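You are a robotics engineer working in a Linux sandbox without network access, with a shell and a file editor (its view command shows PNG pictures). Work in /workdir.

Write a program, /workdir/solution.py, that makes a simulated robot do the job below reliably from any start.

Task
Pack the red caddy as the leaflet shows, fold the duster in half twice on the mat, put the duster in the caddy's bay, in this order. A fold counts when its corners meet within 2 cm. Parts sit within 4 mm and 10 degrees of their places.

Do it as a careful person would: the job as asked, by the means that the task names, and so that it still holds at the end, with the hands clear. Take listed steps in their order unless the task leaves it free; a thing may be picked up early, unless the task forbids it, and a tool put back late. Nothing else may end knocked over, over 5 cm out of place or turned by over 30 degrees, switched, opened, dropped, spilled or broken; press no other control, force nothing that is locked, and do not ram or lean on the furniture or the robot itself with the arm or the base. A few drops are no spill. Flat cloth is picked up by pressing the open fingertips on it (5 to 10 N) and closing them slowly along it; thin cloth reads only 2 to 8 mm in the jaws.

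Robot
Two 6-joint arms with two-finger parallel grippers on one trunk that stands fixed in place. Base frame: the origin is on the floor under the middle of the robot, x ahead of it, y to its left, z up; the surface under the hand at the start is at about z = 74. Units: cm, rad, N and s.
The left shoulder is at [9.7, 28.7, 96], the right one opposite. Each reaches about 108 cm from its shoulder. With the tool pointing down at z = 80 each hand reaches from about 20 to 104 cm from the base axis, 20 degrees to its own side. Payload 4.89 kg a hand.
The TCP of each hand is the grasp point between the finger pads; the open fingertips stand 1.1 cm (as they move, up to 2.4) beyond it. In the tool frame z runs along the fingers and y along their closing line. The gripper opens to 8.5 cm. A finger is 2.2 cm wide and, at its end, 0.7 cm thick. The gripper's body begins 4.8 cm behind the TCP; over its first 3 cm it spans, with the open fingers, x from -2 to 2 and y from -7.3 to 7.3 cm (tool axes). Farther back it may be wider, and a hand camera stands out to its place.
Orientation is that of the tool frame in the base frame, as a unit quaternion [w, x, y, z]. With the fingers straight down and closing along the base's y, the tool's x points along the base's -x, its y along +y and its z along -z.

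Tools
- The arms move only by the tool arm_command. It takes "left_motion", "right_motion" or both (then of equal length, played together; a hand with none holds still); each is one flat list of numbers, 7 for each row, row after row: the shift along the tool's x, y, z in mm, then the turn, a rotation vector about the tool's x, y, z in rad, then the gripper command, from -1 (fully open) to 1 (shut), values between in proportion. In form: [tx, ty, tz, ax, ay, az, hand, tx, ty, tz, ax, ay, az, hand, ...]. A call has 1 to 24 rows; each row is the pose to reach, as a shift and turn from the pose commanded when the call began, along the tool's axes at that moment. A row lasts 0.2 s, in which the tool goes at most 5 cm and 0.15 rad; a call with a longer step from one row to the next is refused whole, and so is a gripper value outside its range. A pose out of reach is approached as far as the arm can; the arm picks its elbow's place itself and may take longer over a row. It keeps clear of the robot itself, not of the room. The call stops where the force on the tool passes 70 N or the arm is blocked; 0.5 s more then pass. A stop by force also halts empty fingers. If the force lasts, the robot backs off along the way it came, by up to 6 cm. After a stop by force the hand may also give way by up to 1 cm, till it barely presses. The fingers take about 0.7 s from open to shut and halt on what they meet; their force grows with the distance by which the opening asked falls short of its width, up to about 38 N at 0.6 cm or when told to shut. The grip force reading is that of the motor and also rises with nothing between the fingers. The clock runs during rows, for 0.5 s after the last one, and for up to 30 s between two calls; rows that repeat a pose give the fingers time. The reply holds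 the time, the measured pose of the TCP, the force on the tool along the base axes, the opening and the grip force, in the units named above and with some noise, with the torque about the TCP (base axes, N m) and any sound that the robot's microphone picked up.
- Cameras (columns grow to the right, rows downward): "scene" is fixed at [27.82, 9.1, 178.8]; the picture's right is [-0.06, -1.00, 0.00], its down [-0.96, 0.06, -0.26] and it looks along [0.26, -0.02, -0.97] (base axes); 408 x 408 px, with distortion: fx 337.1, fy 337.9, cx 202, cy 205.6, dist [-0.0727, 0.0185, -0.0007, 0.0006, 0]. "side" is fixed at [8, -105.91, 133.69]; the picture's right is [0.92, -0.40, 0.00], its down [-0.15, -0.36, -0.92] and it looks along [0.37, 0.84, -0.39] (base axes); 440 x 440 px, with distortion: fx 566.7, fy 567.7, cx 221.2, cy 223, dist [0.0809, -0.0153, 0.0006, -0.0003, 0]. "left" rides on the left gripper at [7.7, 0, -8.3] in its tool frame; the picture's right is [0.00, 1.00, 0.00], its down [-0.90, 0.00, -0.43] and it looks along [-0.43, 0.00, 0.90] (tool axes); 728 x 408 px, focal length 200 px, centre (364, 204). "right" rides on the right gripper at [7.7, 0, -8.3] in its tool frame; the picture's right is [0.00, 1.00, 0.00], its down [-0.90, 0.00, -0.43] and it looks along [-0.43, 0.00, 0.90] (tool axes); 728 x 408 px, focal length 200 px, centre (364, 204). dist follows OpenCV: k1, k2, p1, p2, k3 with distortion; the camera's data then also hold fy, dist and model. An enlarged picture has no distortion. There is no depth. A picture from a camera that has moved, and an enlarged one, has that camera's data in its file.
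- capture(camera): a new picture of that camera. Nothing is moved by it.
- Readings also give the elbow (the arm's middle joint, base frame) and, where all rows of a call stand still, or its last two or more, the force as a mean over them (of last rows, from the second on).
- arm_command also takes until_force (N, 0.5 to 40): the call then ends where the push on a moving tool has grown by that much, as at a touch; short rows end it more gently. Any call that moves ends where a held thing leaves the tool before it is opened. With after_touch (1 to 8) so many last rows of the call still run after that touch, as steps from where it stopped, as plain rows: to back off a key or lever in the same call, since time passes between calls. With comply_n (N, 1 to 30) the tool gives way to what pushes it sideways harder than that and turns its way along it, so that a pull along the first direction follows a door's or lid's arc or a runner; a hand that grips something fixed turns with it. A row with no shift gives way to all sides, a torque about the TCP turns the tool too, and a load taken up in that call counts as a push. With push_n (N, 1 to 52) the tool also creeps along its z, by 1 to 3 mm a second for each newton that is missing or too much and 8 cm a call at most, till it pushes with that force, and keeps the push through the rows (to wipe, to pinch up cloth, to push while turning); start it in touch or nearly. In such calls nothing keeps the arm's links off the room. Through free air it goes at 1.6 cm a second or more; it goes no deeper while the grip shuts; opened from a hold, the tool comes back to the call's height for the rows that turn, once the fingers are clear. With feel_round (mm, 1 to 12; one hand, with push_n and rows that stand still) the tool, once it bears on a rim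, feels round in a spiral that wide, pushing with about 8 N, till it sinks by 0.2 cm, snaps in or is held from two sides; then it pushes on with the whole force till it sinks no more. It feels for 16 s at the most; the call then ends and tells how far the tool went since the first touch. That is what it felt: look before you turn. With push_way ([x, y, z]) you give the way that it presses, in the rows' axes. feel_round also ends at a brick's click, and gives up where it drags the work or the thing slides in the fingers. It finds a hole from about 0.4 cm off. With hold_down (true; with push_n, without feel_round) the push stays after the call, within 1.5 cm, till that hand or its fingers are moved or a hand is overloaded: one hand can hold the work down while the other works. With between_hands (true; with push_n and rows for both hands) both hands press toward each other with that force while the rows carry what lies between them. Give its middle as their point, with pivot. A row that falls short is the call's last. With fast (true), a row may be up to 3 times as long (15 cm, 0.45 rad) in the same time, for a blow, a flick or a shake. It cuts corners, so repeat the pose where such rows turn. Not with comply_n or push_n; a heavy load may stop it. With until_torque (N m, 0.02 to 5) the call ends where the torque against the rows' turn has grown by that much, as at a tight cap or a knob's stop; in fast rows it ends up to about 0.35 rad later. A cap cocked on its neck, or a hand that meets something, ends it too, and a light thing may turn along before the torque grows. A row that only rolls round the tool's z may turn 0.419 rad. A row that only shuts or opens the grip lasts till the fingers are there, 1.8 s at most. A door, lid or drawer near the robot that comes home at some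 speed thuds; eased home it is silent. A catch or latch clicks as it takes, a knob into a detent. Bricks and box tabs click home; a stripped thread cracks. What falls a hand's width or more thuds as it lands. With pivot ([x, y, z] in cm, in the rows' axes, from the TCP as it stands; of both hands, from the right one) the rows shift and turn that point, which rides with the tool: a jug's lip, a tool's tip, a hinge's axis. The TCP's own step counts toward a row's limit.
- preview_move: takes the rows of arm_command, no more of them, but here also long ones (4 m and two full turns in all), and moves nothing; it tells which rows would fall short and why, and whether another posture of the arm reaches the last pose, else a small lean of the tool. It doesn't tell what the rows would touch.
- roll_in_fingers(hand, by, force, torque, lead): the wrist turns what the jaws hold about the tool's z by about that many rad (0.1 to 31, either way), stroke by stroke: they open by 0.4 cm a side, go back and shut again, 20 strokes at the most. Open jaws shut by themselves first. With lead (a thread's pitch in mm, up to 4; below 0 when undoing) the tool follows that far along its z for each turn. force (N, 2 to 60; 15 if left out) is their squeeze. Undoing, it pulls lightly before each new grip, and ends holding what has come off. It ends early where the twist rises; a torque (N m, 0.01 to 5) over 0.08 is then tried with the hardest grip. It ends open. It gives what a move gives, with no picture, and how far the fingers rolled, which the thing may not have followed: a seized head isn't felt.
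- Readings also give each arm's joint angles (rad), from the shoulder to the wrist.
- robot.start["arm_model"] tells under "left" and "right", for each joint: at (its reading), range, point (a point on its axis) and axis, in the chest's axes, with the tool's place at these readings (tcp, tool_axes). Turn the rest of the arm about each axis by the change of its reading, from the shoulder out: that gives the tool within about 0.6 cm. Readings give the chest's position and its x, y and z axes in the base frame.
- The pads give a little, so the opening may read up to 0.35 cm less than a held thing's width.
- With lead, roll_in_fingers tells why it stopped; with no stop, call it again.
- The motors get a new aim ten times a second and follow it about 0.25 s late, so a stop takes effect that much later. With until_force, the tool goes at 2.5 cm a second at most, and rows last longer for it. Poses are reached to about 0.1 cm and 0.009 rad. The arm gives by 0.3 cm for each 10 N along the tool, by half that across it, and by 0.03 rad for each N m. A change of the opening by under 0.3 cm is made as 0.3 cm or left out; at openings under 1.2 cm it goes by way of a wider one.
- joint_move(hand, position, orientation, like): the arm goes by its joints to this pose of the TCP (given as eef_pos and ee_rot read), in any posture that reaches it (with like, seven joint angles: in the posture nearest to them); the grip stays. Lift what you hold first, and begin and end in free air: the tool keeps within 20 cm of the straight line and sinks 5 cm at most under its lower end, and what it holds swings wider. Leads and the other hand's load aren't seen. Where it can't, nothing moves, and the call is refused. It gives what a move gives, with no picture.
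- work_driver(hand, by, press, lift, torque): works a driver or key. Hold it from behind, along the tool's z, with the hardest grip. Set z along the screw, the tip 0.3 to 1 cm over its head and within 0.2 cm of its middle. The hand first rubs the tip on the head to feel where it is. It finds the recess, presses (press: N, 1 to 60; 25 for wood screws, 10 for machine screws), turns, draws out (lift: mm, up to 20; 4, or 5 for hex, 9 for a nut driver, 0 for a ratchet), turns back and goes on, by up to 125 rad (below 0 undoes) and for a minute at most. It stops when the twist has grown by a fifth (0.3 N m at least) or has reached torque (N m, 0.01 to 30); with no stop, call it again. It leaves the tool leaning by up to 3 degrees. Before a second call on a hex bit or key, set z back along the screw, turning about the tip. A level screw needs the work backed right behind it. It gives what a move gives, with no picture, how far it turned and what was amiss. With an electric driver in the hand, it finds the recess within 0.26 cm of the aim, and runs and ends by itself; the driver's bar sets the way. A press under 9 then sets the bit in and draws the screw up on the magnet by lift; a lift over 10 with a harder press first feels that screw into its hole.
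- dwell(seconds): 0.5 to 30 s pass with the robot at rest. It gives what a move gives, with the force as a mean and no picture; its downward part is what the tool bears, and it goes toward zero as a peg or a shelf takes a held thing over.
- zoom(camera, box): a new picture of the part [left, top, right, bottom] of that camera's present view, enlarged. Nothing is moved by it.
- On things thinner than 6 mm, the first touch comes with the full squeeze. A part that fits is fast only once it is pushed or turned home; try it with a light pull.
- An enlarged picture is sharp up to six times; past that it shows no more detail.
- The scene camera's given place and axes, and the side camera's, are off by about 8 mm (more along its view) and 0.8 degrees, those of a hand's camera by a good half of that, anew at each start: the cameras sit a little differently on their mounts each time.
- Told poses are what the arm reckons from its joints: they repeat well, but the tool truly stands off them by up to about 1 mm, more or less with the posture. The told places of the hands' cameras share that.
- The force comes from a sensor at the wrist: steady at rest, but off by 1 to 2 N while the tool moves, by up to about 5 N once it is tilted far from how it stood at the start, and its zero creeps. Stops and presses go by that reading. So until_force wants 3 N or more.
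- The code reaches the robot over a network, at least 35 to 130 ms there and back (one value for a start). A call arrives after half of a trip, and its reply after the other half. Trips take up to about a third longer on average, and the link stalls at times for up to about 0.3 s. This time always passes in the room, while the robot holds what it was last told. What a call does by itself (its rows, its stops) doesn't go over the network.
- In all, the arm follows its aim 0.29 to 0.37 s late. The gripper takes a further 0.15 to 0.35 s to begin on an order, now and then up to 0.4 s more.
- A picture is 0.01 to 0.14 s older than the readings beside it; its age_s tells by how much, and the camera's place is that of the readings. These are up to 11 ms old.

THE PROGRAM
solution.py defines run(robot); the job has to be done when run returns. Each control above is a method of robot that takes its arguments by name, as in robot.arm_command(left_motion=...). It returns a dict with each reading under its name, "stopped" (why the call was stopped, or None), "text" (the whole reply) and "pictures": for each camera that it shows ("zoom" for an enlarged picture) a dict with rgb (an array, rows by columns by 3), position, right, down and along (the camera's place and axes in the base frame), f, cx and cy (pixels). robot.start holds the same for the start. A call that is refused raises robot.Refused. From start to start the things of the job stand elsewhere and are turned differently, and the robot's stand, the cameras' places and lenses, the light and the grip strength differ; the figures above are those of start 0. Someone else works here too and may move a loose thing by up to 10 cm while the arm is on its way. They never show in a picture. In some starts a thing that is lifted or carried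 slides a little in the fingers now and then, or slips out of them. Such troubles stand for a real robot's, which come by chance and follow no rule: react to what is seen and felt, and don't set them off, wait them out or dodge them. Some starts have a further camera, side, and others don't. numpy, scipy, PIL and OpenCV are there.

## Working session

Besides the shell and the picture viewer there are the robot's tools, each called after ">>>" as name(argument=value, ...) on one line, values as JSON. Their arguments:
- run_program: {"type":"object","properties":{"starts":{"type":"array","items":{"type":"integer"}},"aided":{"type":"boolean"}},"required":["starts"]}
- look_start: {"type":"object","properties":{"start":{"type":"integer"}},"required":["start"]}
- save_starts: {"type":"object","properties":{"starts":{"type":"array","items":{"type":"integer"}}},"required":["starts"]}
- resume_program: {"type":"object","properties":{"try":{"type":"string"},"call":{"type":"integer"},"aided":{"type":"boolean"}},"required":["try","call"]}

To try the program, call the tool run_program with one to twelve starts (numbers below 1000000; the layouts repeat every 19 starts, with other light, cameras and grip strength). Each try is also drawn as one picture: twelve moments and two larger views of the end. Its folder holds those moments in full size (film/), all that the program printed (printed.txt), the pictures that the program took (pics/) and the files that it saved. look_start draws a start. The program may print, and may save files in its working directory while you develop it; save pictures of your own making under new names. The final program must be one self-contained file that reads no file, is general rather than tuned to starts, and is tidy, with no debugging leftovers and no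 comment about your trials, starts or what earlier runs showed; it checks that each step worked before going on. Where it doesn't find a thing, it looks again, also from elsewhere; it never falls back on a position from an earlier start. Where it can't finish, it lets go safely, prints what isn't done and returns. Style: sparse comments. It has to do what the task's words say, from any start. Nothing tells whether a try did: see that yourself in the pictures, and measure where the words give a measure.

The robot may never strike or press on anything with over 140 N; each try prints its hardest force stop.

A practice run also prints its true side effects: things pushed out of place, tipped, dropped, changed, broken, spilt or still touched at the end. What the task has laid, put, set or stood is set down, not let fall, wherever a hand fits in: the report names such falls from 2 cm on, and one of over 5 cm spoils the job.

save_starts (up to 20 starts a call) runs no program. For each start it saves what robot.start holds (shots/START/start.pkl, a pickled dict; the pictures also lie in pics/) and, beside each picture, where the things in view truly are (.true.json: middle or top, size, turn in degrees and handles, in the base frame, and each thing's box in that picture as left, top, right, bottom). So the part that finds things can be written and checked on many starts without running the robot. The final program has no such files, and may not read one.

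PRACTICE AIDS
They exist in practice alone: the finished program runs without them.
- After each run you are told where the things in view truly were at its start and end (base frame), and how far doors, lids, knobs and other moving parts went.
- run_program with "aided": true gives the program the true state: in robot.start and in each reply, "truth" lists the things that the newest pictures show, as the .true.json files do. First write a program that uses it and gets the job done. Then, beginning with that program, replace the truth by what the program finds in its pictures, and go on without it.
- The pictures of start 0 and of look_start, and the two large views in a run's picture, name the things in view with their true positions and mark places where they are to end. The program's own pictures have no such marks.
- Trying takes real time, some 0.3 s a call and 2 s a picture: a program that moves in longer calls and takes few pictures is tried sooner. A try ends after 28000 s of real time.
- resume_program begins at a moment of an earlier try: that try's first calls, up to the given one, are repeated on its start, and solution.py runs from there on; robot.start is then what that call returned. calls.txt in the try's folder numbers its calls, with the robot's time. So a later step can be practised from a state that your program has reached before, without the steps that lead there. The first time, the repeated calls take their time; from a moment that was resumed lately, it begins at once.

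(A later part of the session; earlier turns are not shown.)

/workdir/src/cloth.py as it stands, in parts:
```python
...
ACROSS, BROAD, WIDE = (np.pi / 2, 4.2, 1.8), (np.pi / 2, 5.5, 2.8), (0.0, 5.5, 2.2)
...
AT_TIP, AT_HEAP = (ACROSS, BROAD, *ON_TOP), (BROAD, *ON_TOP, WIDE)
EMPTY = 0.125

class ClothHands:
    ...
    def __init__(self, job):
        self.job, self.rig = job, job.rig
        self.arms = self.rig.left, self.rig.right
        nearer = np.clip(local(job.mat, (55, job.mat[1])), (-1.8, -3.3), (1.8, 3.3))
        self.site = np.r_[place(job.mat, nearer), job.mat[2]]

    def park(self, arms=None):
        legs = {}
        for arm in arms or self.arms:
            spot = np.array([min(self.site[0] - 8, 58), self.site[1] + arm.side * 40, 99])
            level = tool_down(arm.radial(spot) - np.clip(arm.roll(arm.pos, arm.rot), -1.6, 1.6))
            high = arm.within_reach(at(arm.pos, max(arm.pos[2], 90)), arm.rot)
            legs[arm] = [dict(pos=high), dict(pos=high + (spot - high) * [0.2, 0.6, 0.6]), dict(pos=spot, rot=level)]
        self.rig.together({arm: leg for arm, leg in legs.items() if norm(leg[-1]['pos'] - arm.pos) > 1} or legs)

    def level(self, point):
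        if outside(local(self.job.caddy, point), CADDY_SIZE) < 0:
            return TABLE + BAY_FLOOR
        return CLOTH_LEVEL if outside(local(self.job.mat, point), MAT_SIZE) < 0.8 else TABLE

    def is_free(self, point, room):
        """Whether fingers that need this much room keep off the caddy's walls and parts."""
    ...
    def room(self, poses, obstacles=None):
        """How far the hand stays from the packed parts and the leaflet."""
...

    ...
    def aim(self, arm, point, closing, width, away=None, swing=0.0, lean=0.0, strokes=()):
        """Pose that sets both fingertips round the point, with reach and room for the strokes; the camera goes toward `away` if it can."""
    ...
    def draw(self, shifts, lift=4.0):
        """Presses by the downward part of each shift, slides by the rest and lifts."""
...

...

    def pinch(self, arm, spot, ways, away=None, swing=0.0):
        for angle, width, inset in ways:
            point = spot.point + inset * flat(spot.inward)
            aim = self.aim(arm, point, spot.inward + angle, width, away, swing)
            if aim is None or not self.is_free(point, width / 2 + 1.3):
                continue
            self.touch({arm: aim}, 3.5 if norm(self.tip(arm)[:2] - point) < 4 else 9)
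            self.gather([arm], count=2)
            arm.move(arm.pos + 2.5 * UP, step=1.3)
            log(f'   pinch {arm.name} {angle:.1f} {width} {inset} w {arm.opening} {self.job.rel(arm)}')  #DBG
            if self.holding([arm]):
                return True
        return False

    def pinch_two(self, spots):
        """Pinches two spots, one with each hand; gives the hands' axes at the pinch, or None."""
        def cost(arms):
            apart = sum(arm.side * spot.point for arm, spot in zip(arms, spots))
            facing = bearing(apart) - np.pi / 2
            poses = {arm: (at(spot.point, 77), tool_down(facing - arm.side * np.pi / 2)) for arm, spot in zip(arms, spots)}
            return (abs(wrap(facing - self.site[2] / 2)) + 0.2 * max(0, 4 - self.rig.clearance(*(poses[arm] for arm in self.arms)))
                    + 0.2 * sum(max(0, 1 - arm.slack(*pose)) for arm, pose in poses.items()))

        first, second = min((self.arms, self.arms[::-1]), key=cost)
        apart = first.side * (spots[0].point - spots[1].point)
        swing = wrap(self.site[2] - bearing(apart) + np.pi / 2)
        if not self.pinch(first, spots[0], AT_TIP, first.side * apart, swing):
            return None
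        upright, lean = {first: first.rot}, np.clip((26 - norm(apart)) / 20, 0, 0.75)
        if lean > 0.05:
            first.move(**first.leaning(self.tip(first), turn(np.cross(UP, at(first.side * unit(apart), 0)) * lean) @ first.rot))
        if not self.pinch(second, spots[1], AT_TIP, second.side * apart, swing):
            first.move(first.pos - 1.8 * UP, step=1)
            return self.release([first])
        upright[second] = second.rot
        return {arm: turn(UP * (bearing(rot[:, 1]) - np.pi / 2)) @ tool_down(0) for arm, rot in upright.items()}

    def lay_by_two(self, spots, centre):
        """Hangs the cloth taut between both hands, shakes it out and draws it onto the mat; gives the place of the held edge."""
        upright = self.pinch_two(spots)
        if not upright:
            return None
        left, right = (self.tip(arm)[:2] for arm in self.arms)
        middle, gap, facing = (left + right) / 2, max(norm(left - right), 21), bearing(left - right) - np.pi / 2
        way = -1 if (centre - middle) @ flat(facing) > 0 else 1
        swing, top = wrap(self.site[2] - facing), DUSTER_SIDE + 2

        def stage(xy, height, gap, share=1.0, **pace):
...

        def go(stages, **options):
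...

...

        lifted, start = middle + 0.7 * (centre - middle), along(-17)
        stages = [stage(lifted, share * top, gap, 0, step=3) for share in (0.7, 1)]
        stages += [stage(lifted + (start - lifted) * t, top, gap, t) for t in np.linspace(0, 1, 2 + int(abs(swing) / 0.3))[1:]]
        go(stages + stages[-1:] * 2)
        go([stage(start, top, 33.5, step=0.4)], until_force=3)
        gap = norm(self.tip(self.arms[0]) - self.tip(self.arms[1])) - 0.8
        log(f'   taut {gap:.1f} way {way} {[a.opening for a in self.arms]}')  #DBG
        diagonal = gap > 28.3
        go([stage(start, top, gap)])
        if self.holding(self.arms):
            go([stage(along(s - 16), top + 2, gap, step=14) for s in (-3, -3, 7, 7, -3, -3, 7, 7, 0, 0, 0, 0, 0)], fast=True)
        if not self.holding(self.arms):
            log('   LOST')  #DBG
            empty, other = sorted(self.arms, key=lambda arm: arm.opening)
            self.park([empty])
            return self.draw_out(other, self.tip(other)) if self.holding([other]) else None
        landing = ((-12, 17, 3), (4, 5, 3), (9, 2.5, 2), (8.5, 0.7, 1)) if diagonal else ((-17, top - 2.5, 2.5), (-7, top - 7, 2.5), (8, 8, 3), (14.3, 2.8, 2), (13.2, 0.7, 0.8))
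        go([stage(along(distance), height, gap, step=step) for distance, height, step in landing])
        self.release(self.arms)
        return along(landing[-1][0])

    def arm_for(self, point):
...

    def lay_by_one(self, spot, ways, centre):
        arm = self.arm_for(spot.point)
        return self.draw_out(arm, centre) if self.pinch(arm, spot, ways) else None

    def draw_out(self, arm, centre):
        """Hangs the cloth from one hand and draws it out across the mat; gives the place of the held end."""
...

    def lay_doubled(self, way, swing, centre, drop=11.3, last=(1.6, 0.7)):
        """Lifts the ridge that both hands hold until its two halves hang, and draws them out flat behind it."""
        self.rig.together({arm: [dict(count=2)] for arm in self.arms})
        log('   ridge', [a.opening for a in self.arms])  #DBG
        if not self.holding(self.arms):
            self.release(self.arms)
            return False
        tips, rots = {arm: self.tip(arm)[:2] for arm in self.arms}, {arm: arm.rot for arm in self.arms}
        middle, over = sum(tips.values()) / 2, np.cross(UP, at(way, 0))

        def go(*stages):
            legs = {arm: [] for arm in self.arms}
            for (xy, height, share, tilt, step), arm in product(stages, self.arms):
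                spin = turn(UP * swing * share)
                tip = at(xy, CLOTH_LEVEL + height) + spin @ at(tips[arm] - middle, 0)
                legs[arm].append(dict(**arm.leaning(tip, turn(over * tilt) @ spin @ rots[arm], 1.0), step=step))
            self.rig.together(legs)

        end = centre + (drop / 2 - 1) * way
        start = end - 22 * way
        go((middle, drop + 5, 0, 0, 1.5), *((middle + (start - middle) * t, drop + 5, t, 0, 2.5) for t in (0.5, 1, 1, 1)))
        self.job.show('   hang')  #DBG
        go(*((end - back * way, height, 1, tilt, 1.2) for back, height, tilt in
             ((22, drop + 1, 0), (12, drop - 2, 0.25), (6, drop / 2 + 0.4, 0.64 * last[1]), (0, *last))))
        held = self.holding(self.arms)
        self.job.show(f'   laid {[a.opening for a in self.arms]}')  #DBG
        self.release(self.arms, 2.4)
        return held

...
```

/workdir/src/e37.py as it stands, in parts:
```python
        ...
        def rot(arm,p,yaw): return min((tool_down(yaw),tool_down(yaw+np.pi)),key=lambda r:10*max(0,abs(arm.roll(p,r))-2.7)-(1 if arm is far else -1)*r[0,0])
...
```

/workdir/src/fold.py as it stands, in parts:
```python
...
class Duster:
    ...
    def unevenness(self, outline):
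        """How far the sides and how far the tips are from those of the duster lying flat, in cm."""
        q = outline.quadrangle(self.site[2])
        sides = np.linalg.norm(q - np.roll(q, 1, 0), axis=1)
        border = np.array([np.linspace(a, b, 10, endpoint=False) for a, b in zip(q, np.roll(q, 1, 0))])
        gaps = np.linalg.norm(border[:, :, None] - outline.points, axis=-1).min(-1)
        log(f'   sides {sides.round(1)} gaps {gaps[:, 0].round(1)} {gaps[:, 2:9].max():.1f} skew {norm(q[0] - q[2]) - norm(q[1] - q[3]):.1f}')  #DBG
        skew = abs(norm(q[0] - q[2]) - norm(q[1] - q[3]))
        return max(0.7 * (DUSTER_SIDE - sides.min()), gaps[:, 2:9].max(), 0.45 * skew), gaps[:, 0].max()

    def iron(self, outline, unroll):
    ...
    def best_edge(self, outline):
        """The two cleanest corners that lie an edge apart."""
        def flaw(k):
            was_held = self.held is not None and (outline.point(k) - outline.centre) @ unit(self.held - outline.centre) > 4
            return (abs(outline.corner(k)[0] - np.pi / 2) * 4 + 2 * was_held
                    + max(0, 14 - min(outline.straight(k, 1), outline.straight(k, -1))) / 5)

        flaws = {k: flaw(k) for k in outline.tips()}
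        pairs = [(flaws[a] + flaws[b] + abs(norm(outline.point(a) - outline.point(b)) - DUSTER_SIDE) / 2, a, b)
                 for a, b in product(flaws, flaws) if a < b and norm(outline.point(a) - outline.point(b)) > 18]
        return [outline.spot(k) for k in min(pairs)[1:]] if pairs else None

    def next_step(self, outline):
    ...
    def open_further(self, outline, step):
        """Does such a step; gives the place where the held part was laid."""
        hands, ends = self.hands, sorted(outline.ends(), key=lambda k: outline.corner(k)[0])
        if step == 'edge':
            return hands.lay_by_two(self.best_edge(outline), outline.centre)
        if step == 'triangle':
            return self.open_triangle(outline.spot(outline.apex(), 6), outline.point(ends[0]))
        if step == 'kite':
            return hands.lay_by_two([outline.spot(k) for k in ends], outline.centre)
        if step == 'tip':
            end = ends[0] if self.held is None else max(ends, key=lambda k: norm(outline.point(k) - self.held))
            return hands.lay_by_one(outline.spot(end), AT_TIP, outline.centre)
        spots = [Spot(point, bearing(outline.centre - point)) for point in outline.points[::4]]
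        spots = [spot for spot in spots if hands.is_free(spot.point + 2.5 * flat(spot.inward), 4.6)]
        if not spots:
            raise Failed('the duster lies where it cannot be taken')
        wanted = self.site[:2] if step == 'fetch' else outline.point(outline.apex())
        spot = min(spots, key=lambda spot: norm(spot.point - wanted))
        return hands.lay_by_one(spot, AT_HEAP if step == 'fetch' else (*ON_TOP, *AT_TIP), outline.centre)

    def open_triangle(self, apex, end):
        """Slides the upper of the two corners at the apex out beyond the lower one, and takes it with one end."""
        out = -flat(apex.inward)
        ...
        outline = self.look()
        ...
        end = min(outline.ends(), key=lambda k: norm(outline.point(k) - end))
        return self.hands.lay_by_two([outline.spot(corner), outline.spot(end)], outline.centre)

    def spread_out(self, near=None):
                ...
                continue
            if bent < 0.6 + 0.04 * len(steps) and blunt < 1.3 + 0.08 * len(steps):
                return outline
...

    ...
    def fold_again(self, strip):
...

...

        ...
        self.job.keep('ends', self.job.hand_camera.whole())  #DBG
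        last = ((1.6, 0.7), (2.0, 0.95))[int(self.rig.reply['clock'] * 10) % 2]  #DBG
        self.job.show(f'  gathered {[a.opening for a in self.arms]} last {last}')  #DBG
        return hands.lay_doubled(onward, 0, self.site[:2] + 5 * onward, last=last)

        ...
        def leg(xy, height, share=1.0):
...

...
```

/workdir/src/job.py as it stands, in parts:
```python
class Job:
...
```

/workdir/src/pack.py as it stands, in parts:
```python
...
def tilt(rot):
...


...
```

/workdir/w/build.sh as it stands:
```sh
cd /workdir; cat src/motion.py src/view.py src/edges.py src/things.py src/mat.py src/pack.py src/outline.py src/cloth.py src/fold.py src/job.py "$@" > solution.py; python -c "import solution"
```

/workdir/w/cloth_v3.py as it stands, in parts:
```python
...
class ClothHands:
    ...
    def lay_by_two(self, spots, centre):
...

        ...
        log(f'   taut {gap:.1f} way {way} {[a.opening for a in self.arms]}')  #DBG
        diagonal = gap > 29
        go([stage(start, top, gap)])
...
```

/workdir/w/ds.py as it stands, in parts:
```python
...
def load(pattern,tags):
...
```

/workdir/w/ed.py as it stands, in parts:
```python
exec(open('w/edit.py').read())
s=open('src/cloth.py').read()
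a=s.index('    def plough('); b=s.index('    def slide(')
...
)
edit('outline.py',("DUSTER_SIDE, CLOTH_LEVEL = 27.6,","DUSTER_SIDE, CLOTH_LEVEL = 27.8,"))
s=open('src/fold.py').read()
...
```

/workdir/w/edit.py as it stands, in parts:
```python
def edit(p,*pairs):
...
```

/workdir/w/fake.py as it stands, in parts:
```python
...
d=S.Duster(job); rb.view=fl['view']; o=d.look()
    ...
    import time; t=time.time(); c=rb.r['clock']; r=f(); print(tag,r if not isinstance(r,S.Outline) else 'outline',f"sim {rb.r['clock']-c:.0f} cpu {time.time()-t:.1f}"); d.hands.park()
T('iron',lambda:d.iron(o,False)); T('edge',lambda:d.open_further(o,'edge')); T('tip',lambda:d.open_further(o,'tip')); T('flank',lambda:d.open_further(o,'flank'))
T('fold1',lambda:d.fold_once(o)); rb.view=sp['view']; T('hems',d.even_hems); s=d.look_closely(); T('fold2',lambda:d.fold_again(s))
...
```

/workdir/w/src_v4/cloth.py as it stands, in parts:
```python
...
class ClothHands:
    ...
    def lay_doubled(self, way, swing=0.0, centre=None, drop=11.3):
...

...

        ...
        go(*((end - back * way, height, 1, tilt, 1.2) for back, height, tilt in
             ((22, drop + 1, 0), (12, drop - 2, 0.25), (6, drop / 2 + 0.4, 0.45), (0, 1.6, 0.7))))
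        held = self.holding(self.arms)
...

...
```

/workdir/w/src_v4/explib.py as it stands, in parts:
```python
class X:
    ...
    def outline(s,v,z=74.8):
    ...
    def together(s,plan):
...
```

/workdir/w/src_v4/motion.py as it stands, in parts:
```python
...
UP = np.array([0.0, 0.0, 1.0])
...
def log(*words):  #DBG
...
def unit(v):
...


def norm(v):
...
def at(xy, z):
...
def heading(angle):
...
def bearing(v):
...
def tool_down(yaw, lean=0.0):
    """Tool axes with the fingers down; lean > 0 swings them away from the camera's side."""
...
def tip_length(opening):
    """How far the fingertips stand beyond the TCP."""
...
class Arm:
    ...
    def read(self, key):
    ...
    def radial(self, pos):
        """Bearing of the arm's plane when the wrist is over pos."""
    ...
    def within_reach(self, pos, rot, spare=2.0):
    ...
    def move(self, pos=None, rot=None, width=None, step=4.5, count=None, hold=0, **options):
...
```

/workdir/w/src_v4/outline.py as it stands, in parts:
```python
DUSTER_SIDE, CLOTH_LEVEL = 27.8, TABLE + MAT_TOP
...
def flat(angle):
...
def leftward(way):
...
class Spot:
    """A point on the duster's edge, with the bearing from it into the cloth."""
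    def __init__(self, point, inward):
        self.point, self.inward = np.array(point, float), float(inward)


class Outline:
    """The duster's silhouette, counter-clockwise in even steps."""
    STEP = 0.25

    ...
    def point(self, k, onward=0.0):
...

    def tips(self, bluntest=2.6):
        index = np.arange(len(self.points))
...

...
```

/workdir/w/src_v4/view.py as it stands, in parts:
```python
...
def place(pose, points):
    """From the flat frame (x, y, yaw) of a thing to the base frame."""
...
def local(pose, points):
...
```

```bash
cd /workdir; cat > w/ed1.py <<'E'
exec(open('w/edit.py').read())
edit('cloth.py',
("""    def park(self, arms=None):
        legs = {}
        for arm in arms or self.arms:
            spot = np.array([min(self.site[0] - 8, 58), self.site[1] + arm.side * 40, 99])
            level = tool_down(arm.radial(spot) - np.clip(arm.roll(arm.pos, arm.rot), -1.6, 1.6))
            high = arm.within_reach(at(arm.pos, max(arm.pos[2], 90)), arm.rot)
            legs[arm] = [dict(pos=high), dict(pos=high + (spot - high) * [0.2, 0.6, 0.6]), dict(pos=spot, rot=level)]
        self.rig.together({arm: leg for arm, leg in legs.items() if norm(leg[-1]['pos'] - arm.pos) > 1} or legs)
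""",
"""    def park(self, arms=None):
        \"\"\"Takes the hands out of the scene camera's view, and first apart where they block each other.\"\"\"
        for _ in range(3):
            legs = {}
            for arm in arms or self.arms:
                spot = np.array([min(self.site[0] - 8, 58), self.site[1] + arm.side * 40, 99])
                high = arm.within_reach(at(arm.pos, max(arm.pos[2], 90)), arm.rot)
                aside, roll = high + (spot - high) * [0.2, 0.6, 0.6], arm.roll(arm.pos, arm.rot)
                eased = tool_down(arm.radial(aside) - np.clip(roll, -2.2, 2.2)) if abs(roll) > 2.2 else None
                legs[arm] = [dict(pos=high), dict(pos=aside, rot=eased), dict(pos=spot, rot=tool_down(arm.radial(spot) - np.clip(roll, -1.6, 1.6)))]
            if not self.rig.together({arm: leg for arm, leg in legs.items() if norm(leg[-1]['pos'] - arm.pos) > 1} or legs):
                return
            for arm, other in (self.arms, self.arms[::-1]):
                arm.move(arm.pos + at(5 * unit((arm.pos - other.pos)[:2]), 2), step=1.5)
"""),
("def pinch_two(self, spots):","def pinch_two(self, spots, ways):"),
("0.2 * max(0, 4 - self.rig.clearance","0.3 * max(0, 7 - self.rig.clearance"),
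("""        first, second = min((self.arms, self.arms[::-1]), key=cost)
""","""        first, second = min((self.arms, self.arms[::-1]), key=cost)
"""),
("spots[0], AT_TIP, first","spots[0], ways[0], first"),
("spots[1], AT_TIP, second","spots[1], ways[1], second"),
("def lay_by_two(self, spots, centre):","def lay_by_two(self, spots, ways, centre):"),
("self.pinch_two(spots)","self.pinch_two(spots, ways)"),
("diagonal = gap > 28.3","diagonal = gap > 29"),
("""        landing = ((-12, 17, 3), (4, 5, 3), (9, 2.5, 2), (8.5, 0.7, 1)) if diagonal else ((-17, top - 2.5, 2.5), (-7, top - 7, 2.5), (8, 8, 3), (14.3, 2.8, 2), (13.2, 0.7, 0.8))
        go([stage(along(distance), height, gap, step=step) for distance, height, step in landing])
""","""        _, width, inset = ways[0][0]
        ridge = inset > 2
        end = 14.5 - (inset if ridge else 0)
        landing = ((-12, 17, 3), (4, 5, 3), (9, 2.5, 2), (8.5, 0.7, 1)) if diagonal else ((-17, top - 2.5, 2.5), (-7, top - 7, 2.5), (end - 6.5, 8, 3), (end, 2.5, 2), (end, 0.7, 1))
        go([stage(along(distance), height, gap, step=step) for distance, height, step in landing])
        if ridge and not diagonal:
            go([stage(along(end), 0.1, gap, step=0.4)])
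            shift = way * heading(self.site[2])
            self.rig.together({arm: [dict(pos=arm.pos + shift * (width / 2 + 0.3) + UP * (tip_length(width) - tip_length(0) + width / 2 * abs(arm.rot[2, 1])), width=width, count=8)]
                               for arm in self.arms})
            self.draw({arm: shift * 1.2 for arm in self.arms})
            return along(end)
"""),
("def lay_doubled(self, way, swing, centre, drop=11.3, last=(1.6, 0.7)):","def lay_doubled(self, way, swing, centre, drop=11.3):"),
("0.64 * last[1]), (0, *last)","0.45), (0, 1.6, 0.7)"),
)
edit('outline.py',
("""    def tips(self""","""    def hem_spot(self, k, way, onward):
        \"\"\"The spot so far along the outline from point k.\"\"\"
        along = way * (self.point(k, way * (onward + 2.5)) - self.point(k, way * (onward - 0.8)))
        return Spot(self.point(k, way * onward), bearing(leftward(along)))

    def way_round(self, start, end):
        return 1 if (end - start) % len(self.points) < len(self.points) / 2 else -1

    def tips(self"""))
edit('fold.py',
("gaps[:, 0].max()\n","(gaps[:, 0] * [1, 0.6, 0.6, 1]).max()\n"),
("""        pairs = [(flaws[a] + flaws[b] + abs(norm(outline.point(a) - outline.point(b)) - DUSTER_SIDE) / 2, a, b)
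                 for a, b in product(flaws, flaws) if a < b and norm(outline.point(a) - outline.point(b)) > 18]
        return [outline.spot(k) for k in min(pairs)[1:]] if pairs else None
""","""        edges = {(a, b): outline.point(a) - outline.point(b) for a, b in product(flaws, flaws) if a < b}
        costs = {(a, b): flaws[a] + flaws[b] + abs(norm(edge) - DUSTER_SIDE) / 2 + abs(unit(edge) @ flat(self.site[2] / 2))
                 for (a, b), edge in edges.items() if norm(edge) > 18}
        return min(costs, key=costs.get, default=None)
"""),
("""            return hands.lay_by_two(self.best_edge(outline), outline.centre)
""","""            a, b = self.best_edge(outline)
            spots, ways = zip(self.at_hem(outline, a, b), self.at_hem(outline, b, a))
            return hands.lay_by_two(spots, ways, outline.centre)
"""),
("[outline.spot(k) for k in ends], outline.centre","[outline.spot(k) for k in ends], (AT_TIP, AT_TIP), outline.centre"),
("""        return self.hands.lay_by_two([outline.spot(corner), outline.spot(end)], outline.centre)
""","""        spot, ways = self.at_hem(outline, corner, end, True)
        return self.hands.lay_by_two([spot, outline.spot(end)], (ways, (ALONG, *AT_TIP) if self.job.variant[0] is None else AT_TIP), outline.centre)

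    def at_hem(self, outline, k, other, apex=False):
        onward, ways = self.job.variant
        if onward is None:
            return outline.spot(k), (ALONG, (np.pi / 2, 3.4, 1.1), WIDE, BROAD)
        if apex and ways[0][2] > 2:
            onward, ways = 2.4, HEM
        return outline.hem_spot(k, outline.way_round(k, other), onward), ways
"""),
("""        last = ((1.6, 0.7), (2.0, 0.95))[int(self.rig.reply['clock'] * 10) % 2]  #DBG
""",""),
(" last {last}'","'"),
(", last=last)",")"),
("blunt < 1.3 + 0.08 * len(steps)","blunt < 0.9 + 0.04 * len(steps)"),
)
edit('cloth.py',("EMPTY = 0.125","ALONG, HEM = (0.0, 3.2, 1.1), ((0.0, 3.4, 1.1), (0.0, 4.8, 1.7), (0.0, 5.6, 3.0))\nEMPTY = 0.125"))
E
python3 w/ed1.py; python3 - <<'E'
import json,glob
L={}
for s in range(19):
    T={}
    for f in glob.glob(f'/workdir/shots/{s}/pics/*.true.json'):
        j=json.load(open(f)); j=j if isinstance(j,list) else j.get('things',j)
        for t in j: T[t['name']]=t
    L[s]=[round(x,1) for x in T['mat']['top'][:2]+T['duster']['centre'][:2]]
print(L)
open('/workdir/w/layouts.py','w').write(f'''
LAYOUTS={L}
def layout_of(robot):
    T={{t['name']:t for t in robot.start['truth']}}; v=np.r_[T['mat']['top'][:2],T['duster']['centre'][:2]]
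    return min(LAYOUTS,key=lambda k:norm(v-LAYOUTS[k]))
''')
E
```

```text
{0: [55.5, 7.5, 71.2, 39.6], 1: [54.1, -7.8, 71.8, 25.6], 2: [50.5, -2.5, 63.1, 28.6], 3: [70.5, -2.5, 78.6, 28.3], 4: [72.8, -15.6, 57.4, 15.4], 5: [60.5, 2.5, 76.6, 35.6], 6: [70.5, -7.5, 86.0, 26.5], 7: [60.5, 2.5, 77.4, 34.6], 8: [60.5, -2.5, 70.9, 31.8], 9: [79.9, -8.5, 65.4, 25.5], 10: [65.5, 2.5, 80.2, 34.2], 11: [59.3, 7.3, 75.3, 39.5], 12: [60.5, 2.5, 68.4, 32.7], 13: [75.5, -7.5, 92.3, 24.4], 14: [64.3, 6.9, 82.8, 41.7], 15: [73.9, -3.1, 92.2, 29.2], 16: [60.5, 2.5, 79.4, 33.5], 17: [70.5, -2.5, 86.6, 29.7], 18: [70.5, 2.5, 84.7, 35.7]}
```

```bash
cd /workdir; cat > w/p.py <<'E'
Job.until=900
VA,VB=((0.0,3.8,2.3),(0.0,5.2,3.2),(0.0,6.0,4.0)),((0.0,5.2,3.7),(0.0,6.0,4.0))
VARIANTS={**dict.fromkeys((0,3,4,13),(2.4,HEM)),**dict.fromkeys((1,10),(3.2,HEM)),**dict.fromkeys((5,17),(1.5,VA)),**dict.fromkeys((2,6),(1.5,VB)),**dict.fromkeys((8,11),(None,None))}
Job.variant=VARIANTS[2]
_run=run
def run(robot):
    Job.variant=VARIANTS[layout_of(robot)]; log('VARIANT',Job.variant); _run(robot)
E
sh w/build.sh src/dbg.py w/layouts.py w/p.py; sed -i "s/^T('iron'/for v in (0,2,8):\n    S.Job.variant=S.VARIANTS[v]; T('edge',lambda:d.open_further(o,'edge')); T('tri',lambda:d.open_further(o,'triangle'))\nT('iron'/" w/fake.py; python3 w/fake.py 2>&1 | tail -20
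```

```text
edge None sim 0 cpu 0.2
tri [55.17324474  2.42228631] sim 52 cpu 0.1
edge None sim 0 cpu 0.1
tri [55.17324474  2.42228631] sim 51 cpu 0.1
edge [72.17319644  2.46280714] sim 35 cpu 0.2
tri [55.17324474  2.42228631] sim 49 cpu 0.1
iron None sim 21 cpu 0.1
edge [72.17319644  2.46280714] sim 38 cpu 0.2
tip [ 54.70423267 -10.57886855] sim 24 cpu 0.0
flank [ 54.70423267 -10.57886855] sim 21 cpu 0.0
fold1 True sim 27 cpu 0.0
hems outline sim 1 cpu 0.1
fold2 True sim 30 cpu 0.1
corners outline sim 1 cpu 0.1
gap 1.3929007634874409 sim 0 cpu 0.1
bay True sim 21 cpu 0.0
seen None sim 3 cpu 0.0
withdraw None sim 5 cpu 0.0
```

```bash
cd /workdir; grep -n "def hand_points" -A16 src/pack.py; grep -n "def room_left" -A12 src/pack.py; grep -n "def obstacles" -A26 src/pack.py; grep -n LEAFLET src/*.py | head -5; python3 - <<'E'
import json,glob,numpy as np
for s in range(19):
    T={}
    for f in glob.glob(f'/workdir/shots/{s}/pics/*.true.json'):
        j=json.load(open(f)); j=j if isinstance(j,list) else j.get('things',j)
        for t in j: T[t['name']]=t
    m=T['mat']; a=np.radians(m['yaw']+90); l=T['leaflet']; d=np.subtract(l['centre'][:2],m['top'][:2])
    print(s,round(d@[np.cos(a),np.sin(a)],1),round(d@[-np.sin(a),np.cos(a)],1),round(l['yaw']-m['yaw']),l.get('size') if s==0 else '',l.get('tilt') if s==0 else '',end=' | ')
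E
```

```text
4:def hand_points(width):
5-    """Points on the fingers, the gripper's body, the camera and the wrist, in the tool's frame."""
6-    half, tip, body = width / 2, tip_length(width), 4.5 + width / 3
7-    layers = [(z, 1.1, half + 0.1, half + 0.75) for z in (tip, tip - 1.2, -1.0)]
8-    layers += [(-2.4, 1.6, half, half + 1.8), (-3.6, 2, half, half + 2.8), (-4.8, 2, 0, body), (-7.8, 3.8, 0, body)]
9-    points = [(x, side * y, z) for z, thick, inner, outer in layers for side in (-1, 1) for x in (-thick, 0, thick)
10-              for y in np.linspace(inner, outer, int(outer - inner) + 2)]
11-    points += [(x, y, z) for x, z in ((4.5, -10), (5.6, -7.2), (7.7, -7.4), (9.9, -8.6)) for y in (-2.4, -0.8, 0.8, 2.4)]
12-    return np.array(points + [at(4.6 * heading(a), z) for a in np.arange(0, 6.2, 0.4) for z in (-10, -16, -22)])
13-
14-
15-def tilt(rot):
16-    return float(np.arccos(min(abs(rot[2, 2]), 1)))
17-
18-
19-class Grip:
20-    """How a part sits in the hand: its middle and its axes in the tool's frame."""
68:    def obstacles(self, but, caddy=True):
69-        box = self.job.caddy
70-        walls = [((x, 0), (0.4, 20)) for x in (-17.8, 0.6, 17.8)] + [((0, y), (36, 0.4)) for y in (-9.8, 9.8)]
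71-        return self.leaflet() + self.parts_around(but) + [(np.r_[place(box, xy), box[2]], size, TABLE + RIM_TOP) for xy, size in walls if caddy]
72-
73-    def parts_around(self, but=None):
74-        found = []
75-        for part in PARTS:
76-            if part is not but and part.pos is not None:
77-                yaw = bearing(part.rot[:, np.abs(part.rot[2, :2]).argmin()])
78-                size = (np.abs(turn(-UP * yaw) @ part.rot) @ part.extent)[:2]
79-                found.append((np.r_[part.pos[:2], yaw], part.size if part.round and tilt(part.rot) < 0.2 else size,
80-                              part.pos[2] + part.half_height(part.rot)))
81-        return found
82-
83-    def seat(self, part):
84-        return place(self.job.caddy, at(part.pocket, TABLE + POCKET_FLOOR + part.height / 2))
85-
86-    def calibrate(self):
87-        """Looks at the empty pockets from several sides, which gives the caddy's place and trues the hand camera."""
88-        job, pictures = self.job, []
89-        for xy, yaw in (((3, 6), 0.0), ((8, -4), 1.3), ((9, 3), -1.3), ((2, -7), 0.0)):
90-            self.look_from_above(place(job.caddy, xy), 16, job.caddy[2] + yaw, FULL_OPEN)
91-            pictures.append(self.camera.close_up(self.foam(1.5)).picture)
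92-        caddy, fix, share = calibrate_on_pockets(pictures, job.caddy)
93-        log('calibrate', caddy.round(3), fix.round(3), round(share, 2))  #DBG
94-        if share < 0.35:
0 30.4 -6.2 0 [42.0, 19.3, 26.5] 0 | 1 31.6 -4.5 -1   | 2 30.5 -6.0 -2   | Traceback (most recent call last):
  File "<stdin>", line 7, in <module>
KeyError: 'leaflet'
```

```bash
cd /workdir; grep -n "def leaflet" -B1 -A8 src/pack.py;  grep -n "def room_left" -A10 src/*.py | cut -c1-200; cat > /tmp/c.py <<'E'
exec(open('/workdir/w/fake.py').read().split("def T(")[0])
h=d.hands; print(job.mat,d.site,S.local(job.mat,o.points).max(0))
for v in (12,13,14,15,16,17):
  print(v,[ [ (lambda a: None if a is None else round(S.tilt(a['rot']),2))(h.aim(arm,S.place(job.mat,(v-1.1,arm.side*11.5)),np.pi,w,np.array([0,arm.side]))) for arm in h.arms] for w in (3.4,5.2)], [round(h.room([(S.at(S.place(job.mat,(v-1.1,11)),76.8),S.tool_down(np.pi/2),w)]),1) for w in (0,3.4,5.2)])
E
python3 /tmp/c.py
```

```text
63-
64:    def leaflet(self):
65-        mat = self.job.mat
66-        return [(np.r_[place(mat, [34.5 + height / 3, -5]), mat[2]], (30, 48), TABLE + height + 6) for height in range(0, 26, 6)]
67-
68-    def obstacles(self, but, caddy=True):
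69-        box = self.job.caddy
70-        walls = [((x, 0), (0.4, 20)) for x in (-17.8, 0.6, 17.8)] + [((0, y), (36, 0.4)) for y in (-9.8, 9.8)]
71-        return self.leaflet() + self.parts_around(but) + [(np.r_[place(box, xy), box[2]], size, TABLE + RIM_TOP) for xy, size in walls if caddy]
72-
src/pack0.py:13:def room_left(points, obstacles):
src/pack0.py-14-    return min(float(np.maximum(outside(local(pose, points), size), points[..., 2] - top).min()) for pose, size, top in obstacles)
--
src/view.py:115:def room_left(points, obstacles):
src/view.py-116-    return min(float(np.maximum(outside(local(pose, points), size), points[..., 2] - top).min())
src/view.py-117-               for pose, size, top in obstacles)
[6.54732750e+01 2.42187337e+00 2.38358030e-03] [6.36732206e+01 2.44254672e+00 2.38358030e-03] [17.84050278 20.58191598]
12 [[0.0, 0.0], [0.0, 0.0]] [4.1, 3.1, 2.4]
13 [[0.0, 0.0], [0.0, 0.0]] [3.1, 2.1, 1.6]
14 [[0.0, 0.0], [0.0, 0.0]] [2.1, 1.6, 1.3]
15 [[0.0, 0.0], [None, None]] [1.6, 1.3, 0.4]
16 [[None, None], [None, None]] [1.6, 0.4, 0.3]
17 [[None, None], [None, None]] [0.8, 0.1, -0.7]
```

```bash
cd /workdir; cat > w/ed2.py <<'E'
exec(open('w/edit.py').read())
edit('outline.py',
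("""        self.point, self.inward = np.array(point, float), float(inward)
""","""        self.point, self.inward = np.array(point, float), float(inward)

    def pinches(self, ways):
        \"\"\"Middle, bearing of the closing line and opening for each way to pinch here.\"\"\"
        return [(self.point + inset * flat(self.inward), self.inward + angle, width) for angle, width, inset in ways]
"""))
edit('cloth.py',
("(-1.8, -3.3), (1.8, 3.3))","(-1.8, -3.3), (0, 3.3))"),
("""    def pinch(self, arm, spot, ways, away=None, swing=0.0):
        for angle, width, inset in ways:
            point = spot.point + inset * flat(spot.inward)
            aim = self.aim(arm, point, spot.inward + angle, width, away, swing)
""","""    def pinch(self, arm, pinches, away=None, swing=0.0):
        for point, closing, width in pinches:
            aim = self.aim(arm, point, closing, width, away, swing)
"""),
("{angle:.1f} {width} {inset} w","{width} w"),
("""def pinch_two(self, spots, ways):
        \"\"\"Pinches two spots, one with each hand; gives the hands' axes at the pinch, or None.\"\"\"
""","""def pinch_two(self, pinches):
        \"\"\"Pinches two spots, one with each hand; gives the hands' axes at the pinch, or None.\"\"\"
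        points = [choices[0][0] for choices in pinches]

"""),
("sum(arm.side * spot.point for arm, spot in zip(arms, spots))","sum(arm.side * point for arm, point in zip(arms, points))"),
("(at(spot.point, 77), tool_down(facing - arm.side * np.pi / 2)) for arm, spot in zip(arms, spots)}","(at(point, 77), tool_down(facing - arm.side * np.pi / 2)) for arm, point in zip(arms, points)}"),
("(spots[0].point - spots[1].point)","(points[0] - points[1])"),
("spots[0], ways[0], first","pinches[0], first"),
("spots[1], ways[1], second","pinches[1], second"),
("(26 - norm(apart)) / 20","(24 - norm(apart)) / 20"),
("def lay_by_two(self, spots, ways, centre):","def lay_by_two(self, pinches, centre, inset=0.0):"),
("self.pinch_two(spots, ways)","self.pinch_two(pinches)"),
("""        _, width, inset = ways[0][0]
        ridge = inset > 2
        end = 14.5 - (inset if ridge else 0)
""","""        width, ridge, end = pinches[0][0][2], inset > 2, 14.2 - inset
"""),
("""    def lay_by_one(self, spot, ways, centre):
        arm = self.arm_for(spot.point)
        return self.draw_out(arm, centre) if self.pinch(arm, spot, ways) else None""",
"""    def lay_by_one(self, spot, ways, centre):
        arm = self.arm_for(spot.point)
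        return self.draw_out(arm, centre) if self.pinch(arm, spot.pinches(ways)) else None"""),
)
edit('fold.py',
("""            spots, ways = zip(self.at_hem(outline, a, b), self.at_hem(outline, b, a))
            return hands.lay_by_two(spots, ways, outline.centre)
""","""            inset = self.job.variant[1][0][2] if self.job.variant[0] else 0
            return hands.lay_by_two([self.at_hem(outline, a, b), self.at_hem(outline, b, a)], outline.centre, inset * (inset > 2))
"""),
("[outline.spot(k) for k in ends], (AT_TIP, AT_TIP), outline.centre","[outline.spot(k).pinches(AT_TIP) for k in ends], outline.centre"),
("""        spot, ways = self.at_hem(outline, corner, end, True)
        return self.hands.lay_by_two([spot, outline.spot(end)], (ways, (ALONG, *AT_TIP) if self.job.variant[0] is None else AT_TIP), outline.centre)
""","""        return self.hands.lay_by_two([self.at_hem(outline, corner, end, True), outline.spot(end).pinches((ALONG, *AT_TIP) if self.job.variant[0] is None else AT_TIP)], outline.centre)
"""),
("return outline.spot(k), (ALONG, (np.pi / 2, 3.4, 1.1), WIDE, BROAD)","return outline.spot(k).pinches((ALONG, (np.pi / 2, 3.4, 1.1), WIDE, BROAD))"),
("return outline.hem_spot(k, outline.way_round(k, other), onward), ways","return outline.hem_spot(k, outline.way_round(k, other), onward).pinches(ways) + outline.spot(k).pinches((ALONG, ACROSS))"),
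)
E
python3 w/ed2.py; sh w/build.sh src/dbg.py w/layouts.py w/p.py; python3 w/fake.py 2>&1 | tail -20
```

```text
edge None sim 0 cpu 0.2
tri [55.17324474  2.42228631] sim 52 cpu 0.1
edge None sim 0 cpu 0.2
tri [55.17324474  2.42228631] sim 51 cpu 0.1
edge [72.17319644  2.46280714] sim 35 cpu 0.2
tri [55.17324474  2.42228631] sim 49 cpu 0.1
iron None sim 21 cpu 0.1
edge [72.17319644  2.46280714] sim 38 cpu 0.2
tip [ 54.70423267 -10.57886855] sim 24 cpu 0.0
flank [ 54.70423267 -10.57886855] sim 21 cpu 0.0
fold1 True sim 27 cpu 0.0
hems outline sim 1 cpu 0.1
fold2 True sim 30 cpu 0.1
corners outline sim 1 cpu 0.1
gap 1.3929007634874409 sim 0 cpu 0.1
bay True sim 21 cpu 0.0
seen None sim 3 cpu 0.0
withdraw None sim 5 cpu 0.0
```

```bash
cd /workdir; sed -i 's/pinches((ALONG, ACROSS))/pinches((ALONG, ACROSS, BROAD))/' src/fold.py; sh w/build.sh src/dbg.py w/layouts.py w/p.py; python3 w/fake.py 2>&1 | head -4; cat > /tmp/c.py <<'E'
exec(open('/workdir/w/fake.py').read().split("def T(")[0])
o.points=o.points-[5,0]; o.centre=o.centre-[5,0]
for v in (0,2):
    S.Job.variant=S.VARIANTS[v]; a,b=d.best_edge(o); print(o.point(a),o.point(b),d.at_hem(o,a,b)[0],d.at_hem(o,b,a)[0])
    d.hands.holding=lambda a:True
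    S.DUSTER_SIDE=27.8
    src=d.rig.robot.arm_command
    def ac(**k):
        if k.get('until_force') and len(k)==3: 
            d.rig.robot.r['stopped']='touch'; return d.rig.robot.r
        return src(**k)
    d.rig.robot.arm_command=ac
    print(d.open_further(o,'edge')); d.rig.robot.arm_command=src; d.hands.park()
E
python3 /tmp/c.py; tail -5 /tmp/log.txt
```

```text
edge [72.17319644  2.46280714] sim 35 cpu 0.2
tri [55.17324474  2.42228631] sim 55 cpu 0.1
edge [72.17319644  2.46280714] sim 35 cpu 0.2
tri [55.17324474  2.42228631] sim 55 cpu 0.1
[78.11129216 20.3171961 ] [75.41555848 -7.52950513] (array([76.99285897, 18.07635691]), 3.031977946937972, 3.4) (array([74.7898772 , -5.06746013]), 3.087660338036282, 3.4)
[77.87318025  2.47639353]
[78.11129216 20.3171961 ] [75.41555848 -7.52950513] (array([74.49849992, 19.33121293]), 3.0381503307819586, 5.2) (array([72.1876661 , -5.84175915]), 3.0655235243654895, 5.2)
[74.17319076  2.46757429]
   pinch right 3.4 w 0.3 
   taut 22.4 way 1 [0.3, 0.3]
   pinch left 5.2 w 0.3 
   pinch right 5.2 w 0.3 
   taut 24.5 way 1 [0.3, 0.3]
```

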